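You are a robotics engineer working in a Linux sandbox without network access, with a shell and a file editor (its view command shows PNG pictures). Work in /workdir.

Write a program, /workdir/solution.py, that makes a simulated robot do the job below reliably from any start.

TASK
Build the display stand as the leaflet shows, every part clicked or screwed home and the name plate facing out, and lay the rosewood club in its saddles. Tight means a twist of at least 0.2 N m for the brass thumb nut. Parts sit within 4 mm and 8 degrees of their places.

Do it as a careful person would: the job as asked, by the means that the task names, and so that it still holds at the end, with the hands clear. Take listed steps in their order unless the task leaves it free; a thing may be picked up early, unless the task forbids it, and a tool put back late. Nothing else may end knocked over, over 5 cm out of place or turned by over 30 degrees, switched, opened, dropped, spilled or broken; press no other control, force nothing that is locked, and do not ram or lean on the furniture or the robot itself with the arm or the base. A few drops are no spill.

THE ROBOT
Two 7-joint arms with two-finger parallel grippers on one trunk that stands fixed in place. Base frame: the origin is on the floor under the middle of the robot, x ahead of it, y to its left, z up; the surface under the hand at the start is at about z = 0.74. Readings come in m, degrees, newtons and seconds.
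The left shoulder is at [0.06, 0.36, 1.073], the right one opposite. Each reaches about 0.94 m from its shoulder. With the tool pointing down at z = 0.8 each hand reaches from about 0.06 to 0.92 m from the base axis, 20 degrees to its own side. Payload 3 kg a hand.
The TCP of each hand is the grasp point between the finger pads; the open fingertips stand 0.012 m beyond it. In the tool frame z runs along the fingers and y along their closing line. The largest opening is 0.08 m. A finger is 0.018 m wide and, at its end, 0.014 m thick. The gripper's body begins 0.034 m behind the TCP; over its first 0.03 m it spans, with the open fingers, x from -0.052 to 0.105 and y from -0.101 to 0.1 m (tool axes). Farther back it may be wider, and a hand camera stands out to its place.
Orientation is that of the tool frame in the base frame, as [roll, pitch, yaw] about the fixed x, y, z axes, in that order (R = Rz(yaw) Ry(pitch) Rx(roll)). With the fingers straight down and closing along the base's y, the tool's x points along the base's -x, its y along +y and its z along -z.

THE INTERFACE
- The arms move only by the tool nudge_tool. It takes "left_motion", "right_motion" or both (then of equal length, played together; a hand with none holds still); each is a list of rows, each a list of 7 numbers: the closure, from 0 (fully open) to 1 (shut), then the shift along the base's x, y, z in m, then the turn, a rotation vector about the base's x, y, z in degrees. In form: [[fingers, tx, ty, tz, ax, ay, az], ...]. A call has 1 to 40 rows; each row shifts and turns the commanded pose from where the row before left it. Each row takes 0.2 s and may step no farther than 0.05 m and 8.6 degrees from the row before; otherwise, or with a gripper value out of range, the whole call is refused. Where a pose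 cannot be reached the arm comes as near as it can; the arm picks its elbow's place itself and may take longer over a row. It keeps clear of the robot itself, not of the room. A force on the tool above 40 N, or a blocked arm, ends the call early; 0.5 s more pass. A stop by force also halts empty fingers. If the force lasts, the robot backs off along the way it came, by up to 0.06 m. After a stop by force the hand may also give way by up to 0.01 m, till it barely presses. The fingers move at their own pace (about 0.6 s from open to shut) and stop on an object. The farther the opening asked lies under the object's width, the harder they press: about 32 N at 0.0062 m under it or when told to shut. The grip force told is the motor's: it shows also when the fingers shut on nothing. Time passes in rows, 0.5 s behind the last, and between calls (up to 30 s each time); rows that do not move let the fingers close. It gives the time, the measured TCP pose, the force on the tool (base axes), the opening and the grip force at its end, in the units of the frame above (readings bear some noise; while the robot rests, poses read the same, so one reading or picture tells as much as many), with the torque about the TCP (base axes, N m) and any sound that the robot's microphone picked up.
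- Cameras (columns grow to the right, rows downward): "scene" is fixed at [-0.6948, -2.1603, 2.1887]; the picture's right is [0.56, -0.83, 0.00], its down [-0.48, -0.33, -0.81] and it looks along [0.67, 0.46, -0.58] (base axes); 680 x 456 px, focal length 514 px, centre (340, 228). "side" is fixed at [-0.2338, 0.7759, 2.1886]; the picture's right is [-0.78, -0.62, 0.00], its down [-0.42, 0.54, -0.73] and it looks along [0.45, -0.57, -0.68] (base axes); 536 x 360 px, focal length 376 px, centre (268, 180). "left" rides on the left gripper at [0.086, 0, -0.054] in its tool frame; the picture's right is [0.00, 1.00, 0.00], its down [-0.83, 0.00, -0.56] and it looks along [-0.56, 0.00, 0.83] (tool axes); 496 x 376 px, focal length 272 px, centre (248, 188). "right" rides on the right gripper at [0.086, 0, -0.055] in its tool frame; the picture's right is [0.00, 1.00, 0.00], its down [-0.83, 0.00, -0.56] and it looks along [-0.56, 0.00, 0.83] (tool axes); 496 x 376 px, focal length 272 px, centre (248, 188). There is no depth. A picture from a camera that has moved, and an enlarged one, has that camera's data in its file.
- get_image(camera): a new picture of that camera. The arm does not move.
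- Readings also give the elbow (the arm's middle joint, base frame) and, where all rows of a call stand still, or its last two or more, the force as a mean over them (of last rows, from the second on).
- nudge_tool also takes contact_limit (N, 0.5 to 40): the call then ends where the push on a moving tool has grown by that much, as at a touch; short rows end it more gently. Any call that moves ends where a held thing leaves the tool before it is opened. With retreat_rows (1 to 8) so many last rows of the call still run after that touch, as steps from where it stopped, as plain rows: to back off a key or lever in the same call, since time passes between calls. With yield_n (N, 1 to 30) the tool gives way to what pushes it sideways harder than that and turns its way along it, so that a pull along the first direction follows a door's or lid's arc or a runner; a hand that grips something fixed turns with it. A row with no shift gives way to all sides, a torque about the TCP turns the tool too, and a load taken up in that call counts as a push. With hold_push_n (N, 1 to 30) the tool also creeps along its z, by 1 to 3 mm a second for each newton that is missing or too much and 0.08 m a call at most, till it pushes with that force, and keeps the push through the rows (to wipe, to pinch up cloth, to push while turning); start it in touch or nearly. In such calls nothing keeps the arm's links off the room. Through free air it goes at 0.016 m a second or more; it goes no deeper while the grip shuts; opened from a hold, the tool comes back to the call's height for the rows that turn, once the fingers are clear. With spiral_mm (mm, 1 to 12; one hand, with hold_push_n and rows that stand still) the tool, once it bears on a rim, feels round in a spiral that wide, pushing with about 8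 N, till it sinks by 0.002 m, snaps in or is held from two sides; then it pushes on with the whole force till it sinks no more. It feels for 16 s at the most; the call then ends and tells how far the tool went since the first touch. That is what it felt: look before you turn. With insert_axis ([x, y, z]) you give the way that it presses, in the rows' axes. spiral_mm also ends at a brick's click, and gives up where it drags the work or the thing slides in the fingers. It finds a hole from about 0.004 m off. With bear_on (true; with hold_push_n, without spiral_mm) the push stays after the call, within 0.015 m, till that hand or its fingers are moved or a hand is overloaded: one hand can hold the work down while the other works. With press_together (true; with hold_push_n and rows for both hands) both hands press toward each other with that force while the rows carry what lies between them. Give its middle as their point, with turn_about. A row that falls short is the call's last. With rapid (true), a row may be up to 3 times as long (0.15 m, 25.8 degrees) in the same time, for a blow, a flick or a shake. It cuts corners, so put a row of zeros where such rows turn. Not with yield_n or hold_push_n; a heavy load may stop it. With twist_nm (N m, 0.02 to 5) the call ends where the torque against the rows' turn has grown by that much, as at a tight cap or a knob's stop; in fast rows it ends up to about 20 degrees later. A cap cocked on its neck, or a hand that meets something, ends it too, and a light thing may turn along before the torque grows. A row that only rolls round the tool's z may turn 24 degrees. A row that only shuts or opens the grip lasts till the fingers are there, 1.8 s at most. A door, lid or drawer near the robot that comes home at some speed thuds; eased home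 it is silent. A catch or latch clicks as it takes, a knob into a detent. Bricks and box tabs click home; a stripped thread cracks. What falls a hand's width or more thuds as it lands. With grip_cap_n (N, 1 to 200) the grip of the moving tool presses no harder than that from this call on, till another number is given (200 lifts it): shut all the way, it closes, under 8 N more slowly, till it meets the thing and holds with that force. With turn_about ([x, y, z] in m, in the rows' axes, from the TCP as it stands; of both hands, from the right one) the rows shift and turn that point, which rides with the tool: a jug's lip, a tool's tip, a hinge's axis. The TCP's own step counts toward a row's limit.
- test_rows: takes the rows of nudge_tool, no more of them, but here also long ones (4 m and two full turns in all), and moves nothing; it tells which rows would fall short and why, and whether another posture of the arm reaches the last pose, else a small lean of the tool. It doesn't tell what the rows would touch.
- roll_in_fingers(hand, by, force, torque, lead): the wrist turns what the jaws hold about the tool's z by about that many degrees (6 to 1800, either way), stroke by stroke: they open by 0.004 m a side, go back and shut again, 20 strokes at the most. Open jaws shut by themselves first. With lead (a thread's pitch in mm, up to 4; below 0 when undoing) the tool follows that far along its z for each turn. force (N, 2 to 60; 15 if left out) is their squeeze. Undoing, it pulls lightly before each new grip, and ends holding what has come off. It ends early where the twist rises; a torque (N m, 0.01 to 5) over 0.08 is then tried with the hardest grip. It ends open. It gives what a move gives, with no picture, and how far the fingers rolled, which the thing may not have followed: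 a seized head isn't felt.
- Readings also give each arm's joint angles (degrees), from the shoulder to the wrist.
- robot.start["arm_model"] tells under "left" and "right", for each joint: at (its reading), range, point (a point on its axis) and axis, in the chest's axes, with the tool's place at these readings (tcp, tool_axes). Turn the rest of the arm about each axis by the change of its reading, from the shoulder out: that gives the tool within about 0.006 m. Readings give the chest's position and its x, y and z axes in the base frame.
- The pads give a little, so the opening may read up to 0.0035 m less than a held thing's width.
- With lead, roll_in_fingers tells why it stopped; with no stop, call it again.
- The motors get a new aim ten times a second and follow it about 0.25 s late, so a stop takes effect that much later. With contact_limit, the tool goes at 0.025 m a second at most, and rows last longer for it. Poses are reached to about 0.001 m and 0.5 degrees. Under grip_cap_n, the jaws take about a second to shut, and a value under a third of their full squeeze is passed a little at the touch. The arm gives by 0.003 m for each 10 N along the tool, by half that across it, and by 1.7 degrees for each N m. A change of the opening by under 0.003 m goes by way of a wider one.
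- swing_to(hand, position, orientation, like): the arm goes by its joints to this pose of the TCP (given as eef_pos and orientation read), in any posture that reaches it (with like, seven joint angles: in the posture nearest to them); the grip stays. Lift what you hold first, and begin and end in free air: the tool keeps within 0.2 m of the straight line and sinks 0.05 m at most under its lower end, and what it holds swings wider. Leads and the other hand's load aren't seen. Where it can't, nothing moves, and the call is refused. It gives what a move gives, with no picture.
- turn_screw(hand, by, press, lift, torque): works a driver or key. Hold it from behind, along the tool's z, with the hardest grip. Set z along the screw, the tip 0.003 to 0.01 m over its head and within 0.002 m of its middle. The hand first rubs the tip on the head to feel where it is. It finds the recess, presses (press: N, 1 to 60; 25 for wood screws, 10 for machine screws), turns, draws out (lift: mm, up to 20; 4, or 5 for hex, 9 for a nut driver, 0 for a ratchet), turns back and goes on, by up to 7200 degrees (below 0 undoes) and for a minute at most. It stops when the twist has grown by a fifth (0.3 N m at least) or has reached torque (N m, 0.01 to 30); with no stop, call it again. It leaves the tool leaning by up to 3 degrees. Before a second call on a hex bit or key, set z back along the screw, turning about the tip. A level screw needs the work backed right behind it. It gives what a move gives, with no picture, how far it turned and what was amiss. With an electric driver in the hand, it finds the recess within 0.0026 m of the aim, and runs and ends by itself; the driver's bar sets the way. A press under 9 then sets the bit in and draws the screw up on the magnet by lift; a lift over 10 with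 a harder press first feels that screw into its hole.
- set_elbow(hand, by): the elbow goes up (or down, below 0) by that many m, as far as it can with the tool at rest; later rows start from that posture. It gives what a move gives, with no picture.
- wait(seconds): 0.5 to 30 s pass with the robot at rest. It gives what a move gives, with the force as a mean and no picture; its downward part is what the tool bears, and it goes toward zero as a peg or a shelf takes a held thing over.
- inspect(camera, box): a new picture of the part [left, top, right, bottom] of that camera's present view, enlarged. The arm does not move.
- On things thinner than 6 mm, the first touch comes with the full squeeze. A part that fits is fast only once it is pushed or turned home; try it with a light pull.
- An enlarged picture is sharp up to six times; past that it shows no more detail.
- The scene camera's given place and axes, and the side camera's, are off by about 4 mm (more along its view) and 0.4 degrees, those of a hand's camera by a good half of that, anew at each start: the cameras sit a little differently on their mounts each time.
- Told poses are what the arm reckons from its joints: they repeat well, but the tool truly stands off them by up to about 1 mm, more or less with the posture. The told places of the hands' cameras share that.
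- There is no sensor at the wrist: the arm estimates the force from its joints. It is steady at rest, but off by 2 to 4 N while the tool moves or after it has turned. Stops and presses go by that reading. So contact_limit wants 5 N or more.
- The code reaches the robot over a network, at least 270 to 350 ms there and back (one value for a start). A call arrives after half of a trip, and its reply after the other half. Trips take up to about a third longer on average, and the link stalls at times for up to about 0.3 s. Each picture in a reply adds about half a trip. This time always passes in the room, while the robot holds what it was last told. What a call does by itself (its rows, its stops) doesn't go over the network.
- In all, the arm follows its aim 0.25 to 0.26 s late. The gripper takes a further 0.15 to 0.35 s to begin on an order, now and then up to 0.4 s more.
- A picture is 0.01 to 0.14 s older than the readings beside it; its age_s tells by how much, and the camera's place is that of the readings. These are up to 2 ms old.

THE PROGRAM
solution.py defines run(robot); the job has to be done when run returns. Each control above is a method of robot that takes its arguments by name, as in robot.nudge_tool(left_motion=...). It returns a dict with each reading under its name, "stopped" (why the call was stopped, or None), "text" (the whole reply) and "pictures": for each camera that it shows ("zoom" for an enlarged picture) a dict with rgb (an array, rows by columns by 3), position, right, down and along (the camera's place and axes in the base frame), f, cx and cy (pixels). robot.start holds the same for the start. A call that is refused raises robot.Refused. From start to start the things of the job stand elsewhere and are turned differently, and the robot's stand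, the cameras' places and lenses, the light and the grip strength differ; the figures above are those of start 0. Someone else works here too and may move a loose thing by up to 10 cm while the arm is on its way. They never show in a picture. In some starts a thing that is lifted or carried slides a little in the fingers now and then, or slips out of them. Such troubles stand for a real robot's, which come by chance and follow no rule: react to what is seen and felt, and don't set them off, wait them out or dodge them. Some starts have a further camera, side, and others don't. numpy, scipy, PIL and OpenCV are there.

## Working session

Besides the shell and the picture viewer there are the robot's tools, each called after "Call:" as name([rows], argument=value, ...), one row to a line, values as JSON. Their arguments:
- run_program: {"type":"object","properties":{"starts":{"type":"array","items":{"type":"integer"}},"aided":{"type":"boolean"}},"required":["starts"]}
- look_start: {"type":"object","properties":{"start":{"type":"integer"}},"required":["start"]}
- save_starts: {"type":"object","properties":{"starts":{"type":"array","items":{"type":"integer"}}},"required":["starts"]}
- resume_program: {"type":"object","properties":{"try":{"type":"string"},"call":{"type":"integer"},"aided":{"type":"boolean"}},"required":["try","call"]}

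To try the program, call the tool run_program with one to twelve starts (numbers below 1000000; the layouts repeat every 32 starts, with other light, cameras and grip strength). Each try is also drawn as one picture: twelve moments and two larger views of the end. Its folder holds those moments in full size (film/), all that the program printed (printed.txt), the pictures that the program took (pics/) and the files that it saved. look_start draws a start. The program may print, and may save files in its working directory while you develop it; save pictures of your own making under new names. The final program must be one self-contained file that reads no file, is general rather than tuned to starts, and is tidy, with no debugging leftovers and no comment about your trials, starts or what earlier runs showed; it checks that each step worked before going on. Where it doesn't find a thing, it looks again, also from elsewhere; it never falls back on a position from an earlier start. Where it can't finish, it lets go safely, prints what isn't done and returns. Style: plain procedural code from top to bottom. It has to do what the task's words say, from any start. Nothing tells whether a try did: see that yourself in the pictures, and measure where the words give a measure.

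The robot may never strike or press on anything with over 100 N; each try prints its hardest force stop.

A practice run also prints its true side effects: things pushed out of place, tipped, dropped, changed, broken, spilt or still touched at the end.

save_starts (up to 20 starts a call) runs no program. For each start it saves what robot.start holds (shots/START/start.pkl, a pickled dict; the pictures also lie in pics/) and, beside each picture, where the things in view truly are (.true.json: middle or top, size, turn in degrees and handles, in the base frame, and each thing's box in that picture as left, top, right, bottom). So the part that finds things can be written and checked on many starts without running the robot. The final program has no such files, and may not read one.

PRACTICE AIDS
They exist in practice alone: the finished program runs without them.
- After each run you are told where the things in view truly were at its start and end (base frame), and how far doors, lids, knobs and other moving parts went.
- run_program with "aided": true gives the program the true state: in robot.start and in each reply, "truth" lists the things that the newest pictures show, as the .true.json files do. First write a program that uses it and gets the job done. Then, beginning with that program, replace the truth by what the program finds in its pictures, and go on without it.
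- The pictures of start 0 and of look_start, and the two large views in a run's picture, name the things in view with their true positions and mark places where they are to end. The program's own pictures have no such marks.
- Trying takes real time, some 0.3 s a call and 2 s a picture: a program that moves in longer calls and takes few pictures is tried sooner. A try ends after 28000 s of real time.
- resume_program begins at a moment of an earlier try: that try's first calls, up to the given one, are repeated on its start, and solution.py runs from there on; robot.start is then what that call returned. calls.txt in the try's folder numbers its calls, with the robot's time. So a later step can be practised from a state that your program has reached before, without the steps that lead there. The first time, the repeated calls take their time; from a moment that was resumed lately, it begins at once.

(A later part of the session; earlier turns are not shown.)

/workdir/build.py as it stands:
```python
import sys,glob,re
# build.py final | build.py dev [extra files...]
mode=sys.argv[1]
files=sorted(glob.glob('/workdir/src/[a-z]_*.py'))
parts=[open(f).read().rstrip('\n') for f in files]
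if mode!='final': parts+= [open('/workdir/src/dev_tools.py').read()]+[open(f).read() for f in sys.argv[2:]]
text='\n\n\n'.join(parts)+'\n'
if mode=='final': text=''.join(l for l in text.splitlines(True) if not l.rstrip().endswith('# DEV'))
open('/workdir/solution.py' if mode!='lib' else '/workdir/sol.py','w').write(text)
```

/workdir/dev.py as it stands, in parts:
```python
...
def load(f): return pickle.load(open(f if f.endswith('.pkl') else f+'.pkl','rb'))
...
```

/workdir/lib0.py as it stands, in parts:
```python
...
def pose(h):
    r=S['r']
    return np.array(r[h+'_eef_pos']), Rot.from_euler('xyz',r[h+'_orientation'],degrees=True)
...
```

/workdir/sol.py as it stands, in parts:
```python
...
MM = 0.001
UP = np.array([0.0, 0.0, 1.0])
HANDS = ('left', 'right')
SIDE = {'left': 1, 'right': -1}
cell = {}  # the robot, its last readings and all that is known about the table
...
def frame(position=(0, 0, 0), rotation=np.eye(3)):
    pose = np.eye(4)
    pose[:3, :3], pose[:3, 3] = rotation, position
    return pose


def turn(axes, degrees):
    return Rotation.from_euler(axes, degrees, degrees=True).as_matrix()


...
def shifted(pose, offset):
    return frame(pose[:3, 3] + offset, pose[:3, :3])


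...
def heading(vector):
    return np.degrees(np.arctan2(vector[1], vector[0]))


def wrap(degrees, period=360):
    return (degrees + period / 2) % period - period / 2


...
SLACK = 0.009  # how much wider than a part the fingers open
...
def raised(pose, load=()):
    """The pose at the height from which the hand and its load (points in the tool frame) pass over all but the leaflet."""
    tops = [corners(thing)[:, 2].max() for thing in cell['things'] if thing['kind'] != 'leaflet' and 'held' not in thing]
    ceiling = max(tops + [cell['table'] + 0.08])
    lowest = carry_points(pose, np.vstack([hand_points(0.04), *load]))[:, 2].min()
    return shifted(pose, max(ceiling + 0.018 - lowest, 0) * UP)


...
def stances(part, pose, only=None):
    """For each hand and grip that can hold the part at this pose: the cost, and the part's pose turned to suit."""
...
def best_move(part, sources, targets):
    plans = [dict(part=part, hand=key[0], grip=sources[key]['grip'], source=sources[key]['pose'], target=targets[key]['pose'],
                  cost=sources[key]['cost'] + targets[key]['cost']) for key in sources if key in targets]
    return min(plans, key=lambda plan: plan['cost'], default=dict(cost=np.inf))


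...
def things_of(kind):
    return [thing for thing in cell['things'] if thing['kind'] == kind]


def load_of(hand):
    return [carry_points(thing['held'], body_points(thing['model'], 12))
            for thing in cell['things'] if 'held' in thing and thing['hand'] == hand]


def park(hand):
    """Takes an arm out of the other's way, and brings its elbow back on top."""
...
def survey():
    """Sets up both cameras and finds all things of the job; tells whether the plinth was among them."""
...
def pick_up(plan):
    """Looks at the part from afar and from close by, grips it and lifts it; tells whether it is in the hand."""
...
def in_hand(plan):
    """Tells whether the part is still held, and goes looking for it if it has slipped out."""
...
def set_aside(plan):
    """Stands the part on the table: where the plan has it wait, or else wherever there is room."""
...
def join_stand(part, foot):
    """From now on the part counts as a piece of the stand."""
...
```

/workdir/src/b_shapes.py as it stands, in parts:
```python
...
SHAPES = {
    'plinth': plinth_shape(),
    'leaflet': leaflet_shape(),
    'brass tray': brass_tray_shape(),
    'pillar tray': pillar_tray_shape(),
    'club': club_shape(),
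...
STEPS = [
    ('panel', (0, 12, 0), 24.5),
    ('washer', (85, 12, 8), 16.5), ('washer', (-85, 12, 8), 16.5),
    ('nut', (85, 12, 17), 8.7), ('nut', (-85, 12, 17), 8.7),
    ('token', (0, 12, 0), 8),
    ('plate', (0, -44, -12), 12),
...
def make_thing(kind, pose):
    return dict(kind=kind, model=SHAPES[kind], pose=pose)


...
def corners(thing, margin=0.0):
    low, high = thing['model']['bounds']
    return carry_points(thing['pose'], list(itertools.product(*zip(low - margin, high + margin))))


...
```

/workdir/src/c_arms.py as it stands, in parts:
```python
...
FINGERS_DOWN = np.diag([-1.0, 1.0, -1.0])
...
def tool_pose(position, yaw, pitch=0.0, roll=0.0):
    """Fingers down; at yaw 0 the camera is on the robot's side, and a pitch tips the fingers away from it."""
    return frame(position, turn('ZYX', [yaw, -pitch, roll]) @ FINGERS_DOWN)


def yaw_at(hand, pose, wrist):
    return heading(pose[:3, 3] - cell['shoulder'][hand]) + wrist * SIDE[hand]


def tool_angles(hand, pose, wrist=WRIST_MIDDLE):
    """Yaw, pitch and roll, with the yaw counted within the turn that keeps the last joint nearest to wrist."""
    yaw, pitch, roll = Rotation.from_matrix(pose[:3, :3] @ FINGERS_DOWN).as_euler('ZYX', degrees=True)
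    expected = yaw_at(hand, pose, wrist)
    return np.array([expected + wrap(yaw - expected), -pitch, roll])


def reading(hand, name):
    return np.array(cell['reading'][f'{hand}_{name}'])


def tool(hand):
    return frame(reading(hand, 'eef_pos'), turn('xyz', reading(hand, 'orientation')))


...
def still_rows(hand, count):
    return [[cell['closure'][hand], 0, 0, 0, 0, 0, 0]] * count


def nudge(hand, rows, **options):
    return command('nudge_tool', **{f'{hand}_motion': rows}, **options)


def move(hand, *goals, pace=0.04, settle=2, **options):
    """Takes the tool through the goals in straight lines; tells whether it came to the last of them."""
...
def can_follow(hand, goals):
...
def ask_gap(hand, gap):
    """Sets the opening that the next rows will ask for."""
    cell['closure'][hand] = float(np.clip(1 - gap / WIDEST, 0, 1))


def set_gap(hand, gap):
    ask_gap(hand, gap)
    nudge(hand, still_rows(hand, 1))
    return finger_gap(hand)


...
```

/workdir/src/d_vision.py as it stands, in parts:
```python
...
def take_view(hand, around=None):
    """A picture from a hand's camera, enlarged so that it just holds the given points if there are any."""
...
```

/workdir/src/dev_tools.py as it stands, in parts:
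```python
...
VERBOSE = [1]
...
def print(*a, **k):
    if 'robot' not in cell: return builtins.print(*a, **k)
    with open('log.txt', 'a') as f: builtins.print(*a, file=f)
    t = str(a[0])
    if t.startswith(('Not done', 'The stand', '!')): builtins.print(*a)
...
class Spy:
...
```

```bash
cd /workdir && grep -v -E "^(left|chest|right_(j|el))" runs/016_start72/log.txt | cut -c1-230
```

```text
time_s: 384.0
right_eef_pos: [0.623, -0.0367, 0.7959]
right_orientation: [-179.5, 0.0, 142.2]
right_ft_force: [-0.8, 0.5, -0.6]
right_mean force: [-0.86, 0.52, -0.52]
right_wrist_torque: [-0.36, -0.26, -0.02]
right_finger_gap: 0.0418
right_grasp_force: 0.0
head pan, tilt: [1.3, 50.9]
fingers rolled: 851.0
strokes: 7
stopped: the twist at the wrist rose to the torque asked for
begin [623.  -36.7 795.9] yaw 142.2 F [-0.8  0.5 -0.6] T -0.02 0.014 gap 41.8 0.0 the twist at the wrist rose to the torque asked for [] [('w', [0.614, 0.049, 0.764], -92.0), ('b', [0.623, -0.037, 0.789], 110.0)]
back [623.  -36.5 796.3] yaw -93.1 F [-0.2  1.2 -1.3] T -0.091 0.013 gap 39.6 0.1  [] 
free fwd [623.  -36.6 795.9] yaw -113.1 F [-1.2  0.5 -1.2] T -0.095 0.011 gap 39.6 0.1  [] 
free back [622.6 -36.9 796.1] yaw -93.4 F [ 0.3 -0.4 -0.7] T -0.071 0.036 gap 39.6 0.0  [] 
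shut [622.8 -37.  796.3] yaw -92.8 F [ 0.9 -0.3  0.4] T 0.012 0.065 gap 26.3 20.4  [] [('w', [0.614, 0.048, 0.764], -92.0), ('b', [0.623, -0.037, 0.789], 110.0)]
fwd [622.8 -36.8 796. ] yaw -113.4 F [1.1 1.  0. ] T -0.124 0.108 gap 25.9 19.8  [] [('w', [0.614, 0.048, 0.764], -92.0), ('b', [0.623, -0.037, 0.789], 110.0)]
cap [622.8 -36.8 796. ] yaw -113.4 F [ 1.4  0.7 -1. ] T -0.037 0.101 gap 25.9 20.1  [] 
fwd [622.9 -36.8 795.9] yaw -133.0 F [-1.   0.6 -0.3] T -0.054 0.076 gap 26.6 19.9  [] [('w', [0.614, 0.048, 0.764], -92.0), ('b', [0.623, -0.037, 0.789], 110.0)]
fwd [622.6 -37.  795.9] yaw -152.8 F [-1.   0.2 -0.4] T -0.009 0.057 gap 26.3 20.4  [] [('w', [0.614, 0.048, 0.764], -92.0), ('b', [0.623, -0.037, 0.789], 110.0)]
fwd fast [623.1 -37.1 795.8] yaw 147.1 F [-1.5 -2.1  0.6] T 0.026 0.049 gap 26.3 20.3  [] [('w', [0.614, 0.048, 0.764], -92.0), ('b', [0.623, -0.037, 0.789], 109.0)]
back [622.4 -36.7 795.9] yaw 152.8 F [-1.4  0.6  0.7] T 0.07 0.124 gap 25.9 19.9  [] [('w', [0.614, 0.049, 0.764], -92.0), ('b', [0.623, -0.037, 0.789], 109.0)]
back [623.1 -36.8 795.7] yaw 162.8 F [0.5 2.3 0.4] T -0.076 0.049 gap 26.3 19.7  [] [('w', [0.614, 0.049, 0.764], -92.0), ('b', [0.623, -0.037, 0.789], 109.0)]
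back [622.7 -36.6 795.7] yaw -177.0 F [ 0.2  0.9 -0.8] T 0.132 0.117 gap 25.9 19.2  [] [('w', [0.614, 0.049, 0.764], -92.0), ('b', [0.623, -0.037, 0.789], 110.0)]
back [623.1 -36.4 795.7] yaw -157.0 F [ 0.   1.2 -0.7] T -0.019 0.056 gap 25.9 20.0  [] [('w', [0.614, 0.049, 0.764], -92.0), ('b', [0.623, -0.037, 0.789], 127.0)]
fwd [622.7 -36.6 795.6] yaw -176.7 F [-2.7  0.7  0. ] T 0.078 0.086 gap 25.9 19.5  [] [('w', [0.614, 0.049, 0.764], -92.0), ('b', [0.623, -0.037, 0.789], 110.0)]
fwd [623.1 -36.8 795.7] yaw 162.8 F [0.6 2.  0.6] T -0.106 0.086 gap 26.6 19.8  [] [('w', [0.614, 0.049, 0.764], -92.0), ('b', [0.623, -0.037, 0.789], 109.0)]
fwd [622.6 -36.6 795.8] yaw 143.2 F [-1.3  1.   0.8] T 0.021 0.097 gap 26.6 20.2  [] [('w', [0.614, 0.049, 0.764], -92.0), ('b', [0.623, -0.037, 0.789], 109.0)]
rif [620.5 -36.9 796.1] yaw 123.3 F [-0.1  0.9  0.5] T 0.032 0.02 gap 41.8 0.0  [] [('w', [0.613, 0.048, 0.764], -92.0), ('b', [0.622, -0.038, 0.789], 108.0)]
time_s: 720.7
right_eef_pos: [0.6205, -0.0369, 0.7961]
right_orientation: [-179.5, -0.1, 123.3]
right_ft_force: [-0.1, 0.9, 0.5]
right_mean force: [0.25, 0.72, 0.62]
right_wrist_torque: [-0.32, -0.2, 0.0]
right_finger_gap: 0.0418
right_grasp_force: 0.0
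head pan, tilt: [1.3, 50.9]
fingers rolled: 200.0
strokes: 2
```

```bash
cd /workdir && grep -h roll_ runs/013_*/log.txt runs/012_*/printed.txt | grep -o "stopped.*" | sort | uniq -c; cat > x_nut.py <<'EOF'
def run(robot):
    cell.update(robot=Spy(robot), reading=robot.start, things=[], closure={'left': 0.5, 'right': 0.5})
    h = min(HANDS, key=lambda h: tool(h)[2, 3]); VERBOSE[0] = 0
    def st(tag, r, pic=False):
        t = ''
        if pic:
            T = robot.get_image(camera=h)['truth']
            t = [(x['name'][:1], x['centre'], x['yaw']) for x in T if x['name'] == 'walnut plinth' or ('nut' in x['name'] and np.hypot(*(np.array(x['centre'][:2]) - tool(h)[:2, 3])) < 0.02)]
        print(tag, (tool(h)[:3, 3] * 1e3).round(1), 'yaw', reading(h, 'orientation')[2], 'F', reading(h, 'ft_force'), 'T', reading(h, 'wrist_torque')[2], reading(h, 'grasp_force'), (r['stopped'] or '')[:16], [l for l in r['text'].split('\n') if 'heard' in l], t)
    def roll(by, dz=0, step=20, **o):
        n = int(np.ceil(abs(by) / step))
        return nudge(h, [[cell['closure'][h], 0, 0, dz / n, 0, 0, -by / n]] * n, **o)
    for step in (3, 12):
      for tw in (0.15, 0.2, 0.3, 0.4, 0.55, 0.7):
        set_gap(h, 0.036); roll(-60 - reading(h, 'joint angles')[6])
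        if tw == 0.15: st(f'free {step} {tw}', roll(60, step=step, twist_nm=tw))
        set_gap(h, 0)
        st(f'step {step} tw {tw}', roll(60, step=step, twist_nm=tw), True)
    p0 = tool(h)
    for lim in (10, 15, 20, 25, 30, 36):
        set_gap(h, 0.036); move(h, shifted(p0, 0.005 * UP), pace=0.004); set_gap(h, 0)
        st(f'push {lim}', nudge(h, [[1, 0, 0, -0.002, 0, 0, 0]] * 3, contact_limit=lim))
    set_gap(h, 0.036)
EOF
python build.py dev x_nut.py
```

```text
     27 stopped: the twist at the wrist rose to the torque asked for
```

Call:
resume_program(try="013_start72", call=134, aided=true)

```text
start 72: the program crashed; ended at 488 s after 63 calls; force stops 0; side effects: none; picture: runs/017_start72/film.png
truly, at the start (base frame, m): walnut plinth middle [0.614, 0.049, 0.764], turned -92.0 degrees; red leather panel middle [0.583, -0.28, 0.755], turned 0.0 degrees; wooden token middle [0.474, 0.546, 0.751], turned 82.0 degrees; silver washer middle [0.74, -0.116, 0.744], turned -27.0 degrees; name plate middle [0.443, 0.402, 0.764], turned -90.0 degrees; silver washer middle [0.764, -0.403, 0.744], turned -31.0 degrees; rosewood club middle [0.452, 0.045, 0.774], turned -91.0 degrees; slim pillar middle [0.502, 0.465, 0.781], turned -173.0 degrees; brass thumb nut middle [0.636, -0.341, 0.752], turned -137.0 degrees; brass thumb nut middle [0.645, -0.477, 0.748], turned 179.0 degrees; silver concho middle [0.39, -0.448, 0.753], turned -50.0 degrees; stout pillar middle [0.375, 0.444, 0.778], turned -134.0 degrees; small saddle middle [0.768, 0.555, 0.752], turned -79.0 degrees; silver concho middle [0.562, -0.478, 0.753], turned 159.0 degrees; large saddle middle [0.573, 0.37, 0.756], turned -90.0 degrees; brass tray middle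 [0.558, -0.322, 0.747], turned -90.0 degrees
truly, at the end (base frame, m): walnut plinth middle [0.614, 0.048, 0.764], turned -92.0 degrees; red leather panel middle [0.626, 0.048, 0.768], turned 88.0 degrees; wooden token middle [0.474, 0.546, 0.751], turned 82.0 degrees; silver washer middle [0.629, 0.133, 0.776], turned 45.0 degrees; name plate middle [0.443, 0.402, 0.764], turned -90.0 degrees; silver washer middle [0.622, -0.037, 0.776], turned -4.0 degrees; rosewood club middle [0.452, 0.045, 0.774], turned -91.0 degrees; slim pillar middle [0.502, 0.465, 0.781], turned -173.0 degrees; brass thumb nut middle [0.622, -0.038, 0.789], turned 107.0 degrees; brass thumb nut middle [0.645, -0.477, 0.748], turned 179.0 degrees; silver concho middle [0.39, -0.448, 0.753], turned -50.0 degrees; stout pillar middle [0.375, 0.444, 0.778], turned -134.0 degrees; small saddle middle [0.768, 0.555, 0.752], turned -79.0 degrees; silver concho middle [0.562, -0.478, 0.753], turned 159.0 degrees; large saddle middle [0.573, 0.37, 0.756], turned -90.0 degrees; leaflet middle [0.878, 0.04, 0.873], turned -90.0 degrees
Traceback (most recent call last):
  File "solution.py", line 1461, in run
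    set_gap(h, 0.036); move(h, shifted(p0, 0.005 * UP), pace=0.004); set_gap(h, 0)
                       ~~~~^^^^^^^^^^^^^^^^^^^^^^^^^^^^^^^^^^^^^^^^
  File "solution.py", line 395, in move
    rows = rows_through(hand, goals, pace) + still_rows(hand, settle)
           ~~~~~~~~~~~~^^^^^^^^^^^^^^^^^^^
  File "solution.py", line 372, in rows_through
    start = np.r_[last[:3, 3], tool_angles(hand, last, reading(hand, 'joint angles')[6])]
                               ~~~~~~~~~~~^^^^^^^^^^^^^^^^^^^^^^^^^^^^^^^^^^^^^^^^^^^^^^
  File "solution.py", line 345, in tool_angles
    expected = yaw_at(hand, pose, wrist)
  File "solution.py", line 339, in yaw_at
    return heading(pose[:3, 3] - cell['shoulder'][hand]) + wrist * SIDE[hand]
                                 ~~~~^^^^^^^^^^^^
KeyError: 'shoulder'
```

```bash
cd /workdir && cut -c1-200 runs/017_start72/log.txt
```

```text
free 3 0.15 [623.2 -36.6 796.1] yaw -126.1 F [-0.3  0.4  0.5] T 0.11 0.2 stopped in row 1 [] 
step 3 tw 0.15 [623.2 -36.4 796. ] yaw -127.1 F [1.5 0.9 0.9] T -0.06 20.2 stopped in row 2 [] [('w', [0.614, 0.049, 0.764], -92.0), ('b', [0.623, -0.037, 0.789], 110.0)]
step 3 tw 0.2 [623.1 -37.1 796.4] yaw -86.1 F [-1.4 -0.2  2.1] T 0.13 20.2 stopped in row 4 [] [('w', [0.614, 0.049, 0.764], -92.0), ('b', [0.623, -0.037, 0.789], 110.0)]
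step 3 tw 0.3 [623.1 -37.7 795.9] yaw -86.0 F [ 1.  -1.  -0.4] T -0.12 19.8 stopped in row 4 [] [('w', [0.614, 0.049, 0.764], -92.0), ('b', [0.623, -0.037, 0.789], 110.0)]
step 3 tw 0.4 [622.4 -37.  795.9] yaw -135.9 F [-2.6  3.   0.6] T 0.11 19.3  [] [('w', [0.614, 0.048, 0.764], -92.0), ('b', [0.623, -0.037, 0.789], 109.0)]
step 3 tw 0.55 [622.4 -37.  796. ] yaw -143.2 F [-3.7  3.9  0.2] T 0.1 19.9  [] [('w', [0.614, 0.048, 0.764], -92.0), ('b', [0.623, -0.037, 0.789], 108.0)]
step 3 tw 0.7 [622.6 -37.1 795.4] yaw -143.7 F [-1.8  0.4  0.1] T -0.03 19.9  [] [('w', [0.614, 0.048, 0.764], -92.0), ('b', [0.623, -0.037, 0.789], 108.0)]
free 12 0.15 [622.7 -36.8 795.7] yaw -88.0 F [0.2 1.2 0.4] T 0.15 0.1 stopped in row 2 [] 
step 12 tw 0.15 [622.8 -36.9 795.3] yaw -148.0 F [-0.9 -0.3  1.7] T -0.11 20.1  [] [('w', [0.614, 0.048, 0.764], -92.0), ('b', [0.623, -0.037, 0.789], 107.0)]
step 12 tw 0.2 [622.8 -36.9 795.2] yaw -89.9 F [ 2.6 -0.2  0. ] T 0.18 19.6 stopped in row 2 [] [('w', [0.614, 0.048, 0.764], -92.0), ('b', [0.623, -0.037, 0.789], 107.0)]
step 12 tw 0.3 [623.2 -37.  795.9] yaw -136.9 F [ 1.8  0.1 -1.3] T 0.1 20.5  [] [('w', [0.614, 0.048, 0.764], -92.0), ('b', [0.623, -0.037, 0.789], 107.0)]
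step 12 tw 0.4 [623.  -37.1 796. ] yaw -142.8 F [-0.9  1.8 -0.3] T 0.18 19.5  [] [('w', [0.614, 0.048, 0.764], -92.0), ('b', [0.623, -0.037, 0.789], 107.0)]
step 12 tw 0.55 [623.  -37.2 796. ] yaw -143.9 F [-0.3  0.7 -0.2] T 0.07 20.0  [] [('w', [0.614, 0.048, 0.764], -92.0), ('b', [0.623, -0.038, 0.789], 107.0)]
step 12 tw 0.7 [622.9 -37.2 795.9] yaw -144.2 F [ 1.3 -0.3  0.6] T 0.11 19.7  [] [('w', [0.614, 0.048, 0.764], -92.0), ('b', [0.622, -0.038, 0.789], 106.0)]
```

```bash
cd /workdir && python - <<'EOF'
s=open('x_nut.py').read()
a=s.index("    for step in (3, 12):")
s=s[:a]+'''    cell['shoulder'] = {hand: np.array(robot.start['chest position']) + (0.06, 0.36 * SIDE[hand], 0) for hand in HANDS}
    p0 = tool(h)
    for lim in (10, 15, 20, 25, 30, 36):
        set_gap(h, 0.036); move(h, shifted(p0, 0.004 * UP), pace=0.004); set_gap(h, 0); st('  at', cell['reading'])
        st(f'push {lim}', nudge(h, [[1, 0, 0, -0.002, 0, 0, 0]] * 5, contact_limit=lim))
    set_gap(h, 0.036); move(h, shifted(p0, 0.005 * UP), pace=0.004); set_gap(h, 0)
    for k in range(10): st('step', nudge(h, [[1, 0, 0, -0.001, 0, 0, 0]] + still_rows(h, 3)))
    set_gap(h, 0.036)
'''
open('x_nut.py','w').write(s)
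EOF
python build.py dev x_nut.py
```

```text
(no output)
```

Call:
resume_program(try="013_start72", call=134, aided=true)

```text
start 72: the program ran to its end; ended at 448 s after 38 calls; force stops 0; side effects: none; picture: runs/018_start72/film.png
truly, at the start (base frame, m): walnut plinth middle [0.614, 0.049, 0.764], turned -92.0 degrees; red leather panel middle [0.583, -0.28, 0.755], turned 0.0 degrees; wooden token middle [0.474, 0.546, 0.751], turned 82.0 degrees; silver washer middle [0.74, -0.116, 0.744], turned -27.0 degrees; name plate middle [0.443, 0.402, 0.764], turned -90.0 degrees; silver washer middle [0.764, -0.403, 0.744], turned -31.0 degrees; rosewood club middle [0.452, 0.045, 0.774], turned -91.0 degrees; slim pillar middle [0.502, 0.465, 0.781], turned -173.0 degrees; brass thumb nut middle [0.636, -0.341, 0.752], turned -137.0 degrees; brass thumb nut middle [0.645, -0.477, 0.748], turned 179.0 degrees; silver concho middle [0.39, -0.448, 0.753], turned -50.0 degrees; stout pillar middle [0.375, 0.444, 0.778], turned -134.0 degrees; small saddle middle [0.768, 0.555, 0.752], turned -79.0 degrees; silver concho middle [0.562, -0.478, 0.753], turned 159.0 degrees; large saddle middle [0.573, 0.37, 0.756], turned -90.0 degrees; brass tray middle [0.558, -0.322, 0.747], turned -90.0 degrees
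truly, at the end (base frame, m): walnut plinth middle [0.613, 0.048, 0.764], turned -92.0 degrees; red leather panel middle [0.626, 0.048, 0.768], turned 88.0 degrees; wooden token middle [0.474, 0.546, 0.751], turned 82.0 degrees; silver washer middle [0.628, 0.132, 0.776], turned 45.0 degrees; name plate middle [0.443, 0.402, 0.764], turned -90.0 degrees; silver washer middle [0.621, -0.037, 0.776], turned -2.0 degrees; rosewood club middle [0.452, 0.045, 0.774], turned -91.0 degrees; slim pillar middle [0.502, 0.465, 0.781], turned -173.0 degrees; brass thumb nut middle [0.622, -0.037, 0.789], turned 110.0 degrees; brass thumb nut middle [0.645, -0.477, 0.748], turned 179.0 degrees; silver concho middle [0.39, -0.448, 0.753], turned -50.0 degrees; stout pillar middle [0.375, 0.444, 0.778], turned -134.0 degrees; small saddle middle [0.768, 0.555, 0.752], turned -79.0 degrees; silver concho middle [0.562, -0.478, 0.753], turned 159.0 degrees; large saddle middle [0.573, 0.37, 0.756], turned -90.0 degrees; leaflet middle [0.878, 0.04, 0.873], turned -90.0 degrees
```

```bash
cd /workdir && cut -c1-200 runs/018_start72/log.txt
```

```text
  at [622.8 -36.7 800. ] yaw 142.2 F [ 0.7  1.7 -0.6] T -0.01 19.9  [] 
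push 10 [622.8 -36.7 800. ] yaw 142.3 F [-2.3 -1.1  1.8] T -0.06 19.7 stopped in row 4 [] 
  at [622.8 -36.8 800. ] yaw 141.8 F [-0.4  1.   0.4] T -0.01 19.9  [] 
push 15 [623.  -36.7 799. ] yaw 141.8 F [ 0.5 -1.   1. ] T 0.06 19.7 stopped in row 5 [] 
  at [622.9 -36.5 799.5] yaw 142.3 F [-0.8 -1.4  3. ] T -0.05 20.0  [] 
push 20 [622.9 -36.6 799. ] yaw 142.4 F [ 0.5  0.4 -0.8] T 0.09 19.3 stopped in row 5 [] 
  at [622.9 -36.6 799.9] yaw 142.4 F [ 0.8 -0.5  0.2] T 0.03 19.5  [] 
push 25 [623.  -37.  798.9] yaw 142.4 F [-8.8 -5.3 19. ] T 0.03 19.6  [] 
  at [623.8 -35.8 793.2] yaw 141.9 F [-0.5 -0.9  5.9] T -0.08 20.0  [] 
push 30 [623.8 -35.8 793. ] yaw 142.0 F [-7.2 -5.5 22.4] T 0.07 19.9  [] 
  at [622.7 -36.  788.6] yaw 142.0 F [ 3.8  2.8 -1.1] T 0.0 19.7  [] 
push 36 [623.1 -36.2 786.3] yaw 142.0 F [-1.8  0.4 14.6] T -0.02 20.2  [] 
step [621.8 -37.5 793.6] yaw 142.4 F [1.4 3.1 0.9] T 0.1 19.8  [] 
step [621.8 -37.5 793.6] yaw 142.4 F [1.6 4.1 2.5] T 0.03 18.9  [] 
step [621.8 -37.5 793.5] yaw 142.4 F [-1.8  1.7  7.7] T 0.06 20.3  [] 
step [621.8 -37.5 793.5] yaw 142.4 F [-3.2  2.  10.6] T 0.05 20.2  [] 
step [621.8 -37.6 793.4] yaw 142.5 F [-2.8  1.8 10.8] T 0.1 20.1  [] 
step [621.8 -37.6 793.4] yaw 142.5 F [-4.2  1.5 13.4] T 0.07 20.2  [] 
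step [621.9 -37.6 793.3] yaw 142.5 F [-4.1 -0.6 14.9] T 0.09 19.3  [] 
step [621.9 -37.6 793.2] yaw 142.5 F [-5.6 -1.4 17. ] T 0.12 20.3  [] 
step [621.9 -37.6 793.1] yaw 142.5 F [-6.3 -1.4 18.9] T 0.11 20.2  [] 
step [621.9 -37.6 793.1] yaw 142.5 F [-7.2 -1.9 20.8] T 0.12 20.0  [] 
```

```bash
cd /workdir && grep -E "STEP|contac=14|snap" runs/013_start66/log.txt | sed 's/head pan[^]]*]//' | cut -c1-170 | sed -n '9,40p'; cat > x_pull.py <<'EOF'
def run(robot):
    cell.update(robot=Spy(robot), reading=robot.start, things=[], closure={'left': 1.0, 'right': 1.0})
    cell['shoulder'] = {hand: np.array(robot.start['chest position']) + (0.06, 0.36 * SIDE[hand], 0) for hand in HANDS}
    h = min(HANDS, key=lambda h: tool(h)[2, 3]); VERBOSE[0] = 2
    p0 = tool(h); print(p0[:3, 3], reading(h, 'grasp_force'))
    move(h, shifted(p0, 0.005 * UP), pace=0.001, contact_limit=5)
    move(h, shifted(p0, -0.015 * UP), pace=0.002, contact_limit=25)
    move(h, shifted(p0, 0.005 * UP), pace=0.001, contact_limit=5)
    print([(x['name'], x['centre'], x['tilt']) for x in robot.get_image(camera=h)['truth'] if 'tilt' in x and x['name'] in ('walnut plinth', 'name plate')])
    move(h, shifted(p0, 0.008 * UP), pace=0.001, contact_limit=12)
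    print([(x['name'], x['centre'], x['tilt']) for x in robot.get_image(camera=h)['truth'] if 'tilt' in x and x['name'] in ('walnut plinth', 'name plate')])
EOF
python build.py dev x_pull.py
```

```text
STEP token (0, 12, 0) 718.9
    #186 755.3 nudge l contac=14 [601.9 137.9 785. ] F [-0.4 -0.7 -0.1] gap 35.0 | stopped in row 5 (left hand): TOUCH
STEP plate (0, -44, -12) 758.7
    #207 790.2 nudge l contac=14 [546.  138.6 785.7] F [-1.1  0.4  0.3] gap 5.7 | stopped in row 5 (left hand): TOUCH
STEP concho (110, -42, -10) 793.8
    #229 834.4 nudge r hold_p=8 spiral=3 insert=[ 0  0 -1] [548.8  28.6 777.4] F [0.8 1.7 0.9] gap 26.6 | the right tool went since the first touch: [0.0011, 0.0014, -0.0
    #230 836.4 nudge r contac=14 [548.8  28.6 777.3] F [0.1 0.2 0.7] gap 26.6 | stopped in row 5 (right hand): TOUCH
STEP concho (-110, -42, -10) 840.0
    #253 880.3 nudge l hold_p=8 spiral=3 insert=[ 0  0 -1] [547.7 247.8 778.2] F [-0.4 -1.2  1.3] gap 26.6 | the left tool went since the first touch: [-0.0001, -0.0002, 
    #254 882.1 nudge l contac=14 [547.7 247.8 778.2] F [-0.5 -0.2  1.8] gap 26.6 | stopped in row 5 (left hand): TOUCH
STEP slim pillar (-175, 12, -11.5) 885.7
    #274 915.2 nudge l contac=6 [601.2 313.9 807.9] F [-0.3 -0.6  0.9] gap 29.7 | heard: snap stopped in row 10 (left hand): TOUCH
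    #275 917.0 nudge l contac=14 [601.3 313.9 807.9] F [-0.3  0.4  0.5] gap 29.7 | stopped in row 5 (left hand): TOUCH
STEP stout pillar (175, 12, -11.5) 920.8
    #295 949.6 nudge l contac=6 [601.4 -36.1 807.2] F [-0.6 -0.4 -1.4] gap 39.6 | heard: snap stopped in row 10 (left hand): TOUCH
    #296 951.6 nudge l contac=14 [601.4 -36.1 807.2] F [-0.9  0.1  0.2] gap 39.6 | stopped in row 6 (left hand): TOUCH
STEP small saddle (-175, 12, 55) 955.4
    #316 986.6 nudge l contac=6 [600.5 313.1 831.3] F [-0.4  0.   1.6] gap 29.7 | heard: snap stopped in row 8 (left hand): TOUCH
    #317 988.5 nudge l contac=14 [600.5 313.1 831.3] F [0.5 0.6 0. ] gap 29.7 | stopped in row 5 (left hand): TOUCH
STEP large saddle (175, 12, 55) 992.3
    #337 1022.7 nudge l contac=6 [602.4 -36.7 835.7] F [ 0.5 -0.2 -3.6] gap 55.7 | heard: snap stopped in row 8 (left hand): TOUCH
    #338 1024.8 nudge l contac=14 [602.4 -36.7 835.7] F [-0.3  0.1 -1.1] gap 55.7 | stopped in row 6 (left hand): TOUCH
STEP club (-23.5, 8.5, 68) 1028.2
```

Call:
resume_program(try="013_start66", call=207, aided=true)

```text
start 66: the program ran to its end; ended at 801 s after 6 calls; force stops 0; side effects: stand plate is still touched; picture: runs/019_start66/film.png
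truly, at the start (base frame, m): walnut plinth middle [0.593, 0.138, 0.764], turned -91.0 degrees; red leather panel middle [0.583, -0.18, 0.755], turned 0.0 degrees; wooden token middle [0.503, 0.673, 0.751], turned -104.0 degrees; silver washer middle [0.73, -0.01, 0.744], turned 103.0 degrees; name plate middle [0.429, 0.494, 0.764], turned -90.0 degrees; silver washer middle [0.583, -0.365, 0.744], turned -114.0 degrees; rosewood club middle [0.458, 0.14, 0.774], turned -90.0 degrees; slim pillar middle [0.769, 0.397, 0.777], turned 102.0 degrees; brass thumb nut middle [0.754, -0.147, 0.748], turned -46.0 degrees; brass thumb nut middle [0.378, -0.241, 0.748], turned -47.0 degrees; silver concho middle [0.381, 0.035, 0.753], turned -101.0 degrees; stout pillar middle [0.659, 0.459, 0.782], turned -90.0 degrees; small saddle middle [0.753, 0.598, 0.752], turned 113.0 degrees; silver concho middle [0.465, -0.372, 0.753], turned 58.0 degrees; large saddle middle [0.559, 0.462, 0.756], turned -90.0 degrees; pillar tray middle [0.544, 0.494, 0.748], turned -90.0 degrees
truly, at the end (base frame, m): walnut plinth middle [0.59, 0.138, 0.764], turned -90.0 degrees; red leather panel middle [0.602, 0.137, 0.768], turned 90.0 degrees; wooden token middle [0.602, 0.138, 0.775], turned -149.0 degrees; silver washer middle [0.602, 0.222, 0.776], turned 43.0 degrees; name plate middle [0.546, 0.138, 0.78], turned -90.0 degrees; silver washer middle [0.601, 0.053, 0.776], turned -70.0 degrees; rosewood club middle [0.458, 0.14, 0.774], turned -90.0 degrees; slim pillar middle [0.769, 0.397, 0.777], turned 102.0 degrees; brass thumb nut middle [0.602, 0.053, 0.789], turned -127.0 degrees; brass thumb nut middle [0.602, 0.223, 0.789], turned -69.0 degrees; silver concho middle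 [0.381, 0.035, 0.753], turned -101.0 degrees; stout pillar middle [0.659, 0.459, 0.782], turned -90.0 degrees; small saddle middle [0.753, 0.598, 0.752], turned 113.0 degrees; silver concho middle [0.465, -0.372, 0.753], turned 58.0 degrees; large saddle middle [0.559, 0.462, 0.756], turned -90.0 degrees; leaflet middle [0.878, 0.12, 0.873], turned -89.0 degrees
```

```bash
cd /workdir && cut -c1-220 runs/019_start66/log.txt | grep -v truth
```

```text
[0.5461 0.1387 0.7858] 25.3
    #1 792.7 nudge l contac=5 [546.  138.5 790. ] F [-0.1  0.3 -1.2] gap 5.7 | 
    #2 795.4 nudge l contac=25 [546.1 138.6 785.7] F [-1.5  1.3  2.4] gap 5.7 | stopped in row 9 (left hand): TOUCH
    #3 797.8 nudge l contac=5 [546.  138.6 790.8] F [-1.4  0.7 -0.4] gap 5.7 | 
[('walnut plinth', [0.59, 0.138, 0.764], 0), ('name plate', [0.546, 0.138, 0.777], 0)]
    #4 800.5 nudge l contac=12 [545.9 138.4 794.2] F [-1.   1.  -1.5] gap 5.7 | 
[('walnut plinth', [0.59, 0.138, 0.764], 0), ('name plate', [0.546, 0.138, 0.78], 1)]
```

```bash
cd /workdir && tail -3 runs/019_start66/calls.txt; python - <<'EOF'
def sub(f,a,b,cnt=1):
    s=open('src/'+f).read(); assert a in s,(f,a); open('src/'+f,'w').write(s.replace(a,b,cnt))
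sub('c_arms.py',"""    return frame(position, turn('ZYX', [yaw, -pitch, roll]) @ FINGERS_DOWN)""",
"""    tilt = Rotation.from_rotvec([roll, -pitch, 0], degrees=True).as_matrix()
    return frame(position, turn('z', yaw) @ tilt @ FINGERS_DOWN)""")
sub('c_arms.py',"""    yaw, pitch, roll = Rotation.from_matrix(pose[:3, :3] @ FINGERS_DOWN).as_euler('ZYX', degrees=True)
    expected = yaw_at(hand, pose, wrist)
    return np.array([expected + wrap(yaw - expected), -pitch, roll])""",
"""    rotation = pose[:3, :3] @ FINGERS_DOWN
    yaw = heading((rotation[0, 0] + rotation[1, 1], rotation[1, 0] - rotation[0, 1]))
    roll, pitch, _ = Rotation.from_matrix(turn('z', -yaw) @ rotation).as_rotvec(degrees=True)
    expected = yaw_at(hand, pose, wrist)
    return np.array([expected + wrap(yaw - expected), -pitch, roll])""")
s=open('src/dev_tools.py').read()
s+='''
def snapshot(tag=''):
    n = cell['robot'].n
    pickle.dump({k: v for k, v in cell.items() if k not in ('robot', 'rated')}, open(f's{n:03d}.pkl', 'wb'))
    print('   snapshot', n, tag)
def restore(robot, folder, n):
    cell.update(pickle.load(open(f'/workdir/runs/{folder}/s{n:03d}.pkl', 'rb')))
    cell.update(robot=Spy(robot), reading=robot.start); cell['robot'].n = n
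    for t in cell['things']: t['model'] = SHAPES[t['kind']]
    for kind, foot, _ in STEPS[:cell.get('done', 0)]: join_stand(make_thing(kind, frame()), np.array(foot) * MM)
'''
open('src/dev_tools.py','w').write(s)
EOF
cat > x_hand.py <<'EOF'
def run(robot):
    robot = Spy(robot)
    cell.update(robot=robot, reading=robot.start, things=[], refused=[], phantoms=[], table=0.74, mount={}, lens={},
                closure={hand: 0.0 for hand in HANDS},
                shoulder={hand: np.array(robot.start['chest position']) + (0.06, 0.36 * SIDE[hand], 0) for hand in HANDS})
    survey(); snapshot()
    P = np.array([0.42, 0, 1.05])
    def level(hand, back, spin):
        s = SIDE[hand]
        R = turn('x', -90 * s) @ turn('z', spin * s) @ FINGERS_DOWN
        return frame(P + (0, back * s, 0), R)
    def go(hand, goal):
        via = tool_pose(goal[:3, 3] + (0, 0.1 * SIDE[hand], 0), tool_angles(hand, goal)[0])
        ok = can_follow(hand, [via, goal]) and move(hand, via, goal)
        print('go', hand, ok, tool(hand)[:3, 3], reading(hand, 'joint angles'), reading(hand, 'elbow'))
        return via
    for kind in ('washer', 'nut', 'concho', 'panel', 'token', 'plate', 'slim pillar', 'small saddle', 'large saddle'):
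        part = things_of(kind)[0]
        for attempt in range(4):
            src = stances(part, part['pose'])
            plan = dict(best_move(part, src, src), final=False); plan['target'] = plan['source']
            if pick_up(plan): break
        else: continue
        A = plan['hand']; B = HANDS[1 - HANDS.index(A)]
        move(A, raised(tool(A), load_of(A)))
        via_a = go(A, level(A, 0, -45))
        ask_gap(B, 0.08)
        via_b = go(B, level(B, 0.13, -45))
        for k, back in enumerate((0.13, 0.07)):
            move(B, level(B, back, -45))
            v = take_view(B, corners(part, 0.006)); print('under', kind, v['n'])
            pickle.dump(part, open(f'u{v["n"]:03d}.pkl', 'wb'))
        if kind in ('washer', 'nut'):
            ask_gap(B, plan['grip']['width'] + SLACK)
            for back in (0.04, 0.025, 0.012, 0.004):
                print('near', back, move(B, level(B, back, -45), pace=0.004, contact_limit=8), tool(B)[:3, 3], cell['reading']['text'][-200:].replace('\n', ' '))
            take_view(B); take_view(A); robot.get_image(camera='scene')
            move(B, level(B, 0.1, -45), pace=0.01)
        move(B, via_b); park(B); move(A, via_a)
        if in_hand(plan): set_aside(plan)
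EOF
python build.py dev x_hand.py
```

```text
211 798.2 s get_image
212 800.5 s nudge_tool
213 800.9 s get_image
```

Call:
run_program(starts=[66], aided=true)

```text
start 66: the program ran to its end; ended at 709 s after 296 calls; force stops 0; side effects: none; picture: runs/020_start66/film.png
truly, at the start (base frame, m): walnut plinth middle [0.593, 0.138, 0.764], turned -91.0 degrees; red leather panel middle [0.583, -0.18, 0.755], turned 0.0 degrees; wooden token middle [0.503, 0.673, 0.751], turned -104.0 degrees; silver washer middle [0.73, -0.01, 0.744], turned 103.0 degrees; name plate middle [0.429, 0.494, 0.764], turned -90.0 degrees; silver washer middle [0.583, -0.365, 0.744], turned -114.0 degrees; rosewood club middle [0.458, 0.14, 0.774], turned -90.0 degrees; slim pillar middle [0.769, 0.397, 0.777], turned 102.0 degrees; brass thumb nut middle [0.754, -0.147, 0.748], turned -46.0 degrees; brass thumb nut middle [0.378, -0.241, 0.748], turned -47.0 degrees; silver concho middle [0.381, 0.035, 0.753], turned -101.0 degrees; stout pillar middle [0.659, 0.459, 0.782], turned -90.0 degrees; small saddle middle [0.753, 0.598, 0.752], turned 113.0 degrees; silver concho middle [0.465, -0.372, 0.753], turned 58.0 degrees; large saddle middle [0.559, 0.462, 0.756], turned -90.0 degrees; pillar tray middle [0.544, 0.494, 0.748], turned -90.0 degrees
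truly, at the end (base frame, m): walnut plinth middle [0.593, 0.138, 0.764], turned -91.0 degrees; red leather panel middle [0.582, -0.179, 0.755], turned 0.0 degrees; wooden token middle [0.501, 0.672, 0.751], turned -103.0 degrees; silver washer middle [0.73, -0.01, 0.744], turned 103.0 degrees; name plate middle [0.429, 0.494, 0.764], turned -90.0 degrees; silver washer middle [0.583, -0.365, 0.744], turned -114.0 degrees; rosewood club middle [0.458, 0.14, 0.774], turned -90.0 degrees; slim pillar middle [0.769, 0.396, 0.777], turned 102.0 degrees; brass thumb nut middle [0.754, -0.147, 0.748], turned -46.0 degrees; brass thumb nut middle [0.378, -0.241, 0.748], turned -47.0 degrees; silver concho middle [0.381, 0.035, 0.753], turned -101.0 degrees; small saddle middle [0.752, 0.598, 0.752], turned 114.0 degrees; silver concho middle [0.464, -0.372, 0.754], turned 57.0 degrees; large saddle middle [0.559, 0.462, 0.756], turned -90.0 degrees; pillar tray middle [0.544, 0.494, 0.748], turned -90.0 degrees
```

```bash
cd /workdir && grep -E "^(go|near|under|!|    test|   snap)" runs/020_start66/log.txt | cut -c1-330 | head -40
```

```text
   snapshot 53 
go right True [ 0.4203 -0.0004  1.0504] [  -1.    -4.2   26.9  149.   112.5   76.9 -102.4] [ 0.1111 -0.324   1.3939]
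go left True [0.4202 0.1299 1.0503] [  18.6   -9.2  -14.2  155.4   92.4   85.7 -101.7] [0.0929 0.37   1.3983]
under washer 27
under washer 28
near 0.04 True [0.4198 0.0399 1.0505] ight_elbow: [0.1111, -0.324, 1.3939] left joints allow a turn about the tool's z of: [100.0, -220.0] chest position: [-0.0, -0.0, 1.073] chest axes: [[1.0, 0.0, 0.0], [0.0, 1.0, 0.0], [0.0, 0.0, 1.0]]
near 0.025 True [0.4198 0.0251 1.0502] ight_elbow: [0.1111, -0.324, 1.3939] left joints allow a turn about the tool's z of: [100.0, -220.0] chest position: [-0.0, -0.0, 1.073] chest axes: [[1.0, 0.0, 0.0], [0.0, 1.0, 0.0], [0.0, 0.0, 1.0]]
near 0.012 False [0.4197 0.0214 1.0498] 001, 0.0, 1.0]] stopped in row 4 (left hand): the force on the tool changed by as much as was asked (hand on the other arm); the commanded pose now lies on the row's line, as far along as the tool got
near 0.004 False [0.4199 0.0189 1.0498] 001, 0.0, 1.0]] stopped in row 3 (left hand): the force on the tool changed by as much as was asked (hand on the other arm); the commanded pose now lies on the row's line, as far along as the tool got
go right True [ 0.4203 -0.0003  1.0504] [  -0.8   -4.3   26.6  149.1  112.5   76.9 -102.1] [ 0.1111 -0.3241  1.3941]
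go left True [0.4208 0.1301 1.0495] [  22.9   -9.6  -18.3  155.5   92.4   84.6 -101.5] [0.0931 0.3741 1.3979]
under nut 34
under nut 35
near 0.04 True [0.4206 0.0401 1.0496] ght_elbow: [0.1099, -0.3241, 1.3941] left joints allow a turn about the tool's z of: [100.0, -220.0] chest position: [-0.0, -0.0, 1.073] chest axes: [[1.0, 0.0, 0.0], [0.0, 1.0, 0.0], [0.0, 0.0, 1.0]]
near 0.025 True [0.4202 0.0247 1.0503] ght_elbow: [0.1099, -0.3241, 1.3941] left joints allow a turn about the tool's z of: [100.0, -220.0] chest position: [-0.0, -0.0, 1.073] chest axes: [[1.0, 0.0, 0.0], [0.0, 1.0, 0.0], [0.0, 0.0, 1.0]]
near 0.012 False [0.4202 0.0217 1.05  ] 0.0, 0.0, 1.0]] stopped in row 4 (left hand): the force on the tool changed by as much as was asked (hand on the other arm); the commanded pose now lies on the row's line, as far along as the tool got
near 0.004 False [0.4201 0.019  1.0499] 0.0, 0.0, 1.0]] stopped in row 4 (left hand): the force on the tool changed by as much as was asked (hand on the other arm); the commanded pose now lies on the row's line, as far along as the tool got
go right True [ 0.4205 -0.0006  1.0505] [ -10.2   -4.4   35.7  149.   112.5   78.1 -102.2] [ 0.1099 -0.32    1.3931]
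go left True [0.4197 0.1298 1.0499] [  25.6   -9.8  -21.1  155.6   92.    84.4 -102. ] [0.0931 0.3771 1.397 ]
under concho 41
under concho 42
go right True [ 0.4201 -0.0011  1.051 ] [   3.8   -4.3   22.   149.1  112.1   76.5 -102.6] [ 0.1099 -0.3259  1.394 ]
go left True [0.4196 0.1298 1.0502] [  31.   -10.2  -26.4  155.6   91.6   83.6 -101.7] [0.0931 0.383  1.3971]
under panel 46
under panel 47
go left True [0.4211 0.0006 1.0496] [  35.6   -3.4   -9.8  148.7  111.3   75.2 -103.2] [0.119  0.335  1.3929]
go right True [ 0.4204 -0.1293  1.0498] [  -4.    -9.2    8.3  155.6   94.3   88.7 -101.4] [ 0.091  -0.3499  1.3977]
under token 51
under token 52
go left True [0.4213 0.0005 1.0507] [  19.7   -3.5    6.1  148.6  111.4   75.9 -102.7] [0.116  0.3308 1.3928]
go right True [ 0.4209 -0.1298  1.0503] [  -1.4   -9.2    5.6  155.5   94.    88.3 -101.3] [ 0.0908 -0.3531  1.3979]
under plate 56
under plate 57
go left True [ 0.4205 -0.0006  1.0503] [  43.7   -3.8  -17.5  148.7  111.5   74.3 -103.2] [0.1192 0.3376 1.394 ]
go right True [ 0.419  -0.1302  1.0494] [   3.3   -9.3    0.9  155.9   93.7   87.7 -101.5] [ 0.0899 -0.3571  1.3981]
under slim pillar 61
under slim pillar 62
go left True [0.4201 0.0013 1.0507] [  70.8   -5.2  -44.6  148.7  110.    72.4 -103.7] [0.125  0.351  1.3932]
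go right True [ 0.4189 -0.1299  1.0492] [   6.1   -9.3   -1.8  155.9   93.7   87.2 -101.7] [ 0.0912 -0.3592  1.3981]
under small saddle 66
```

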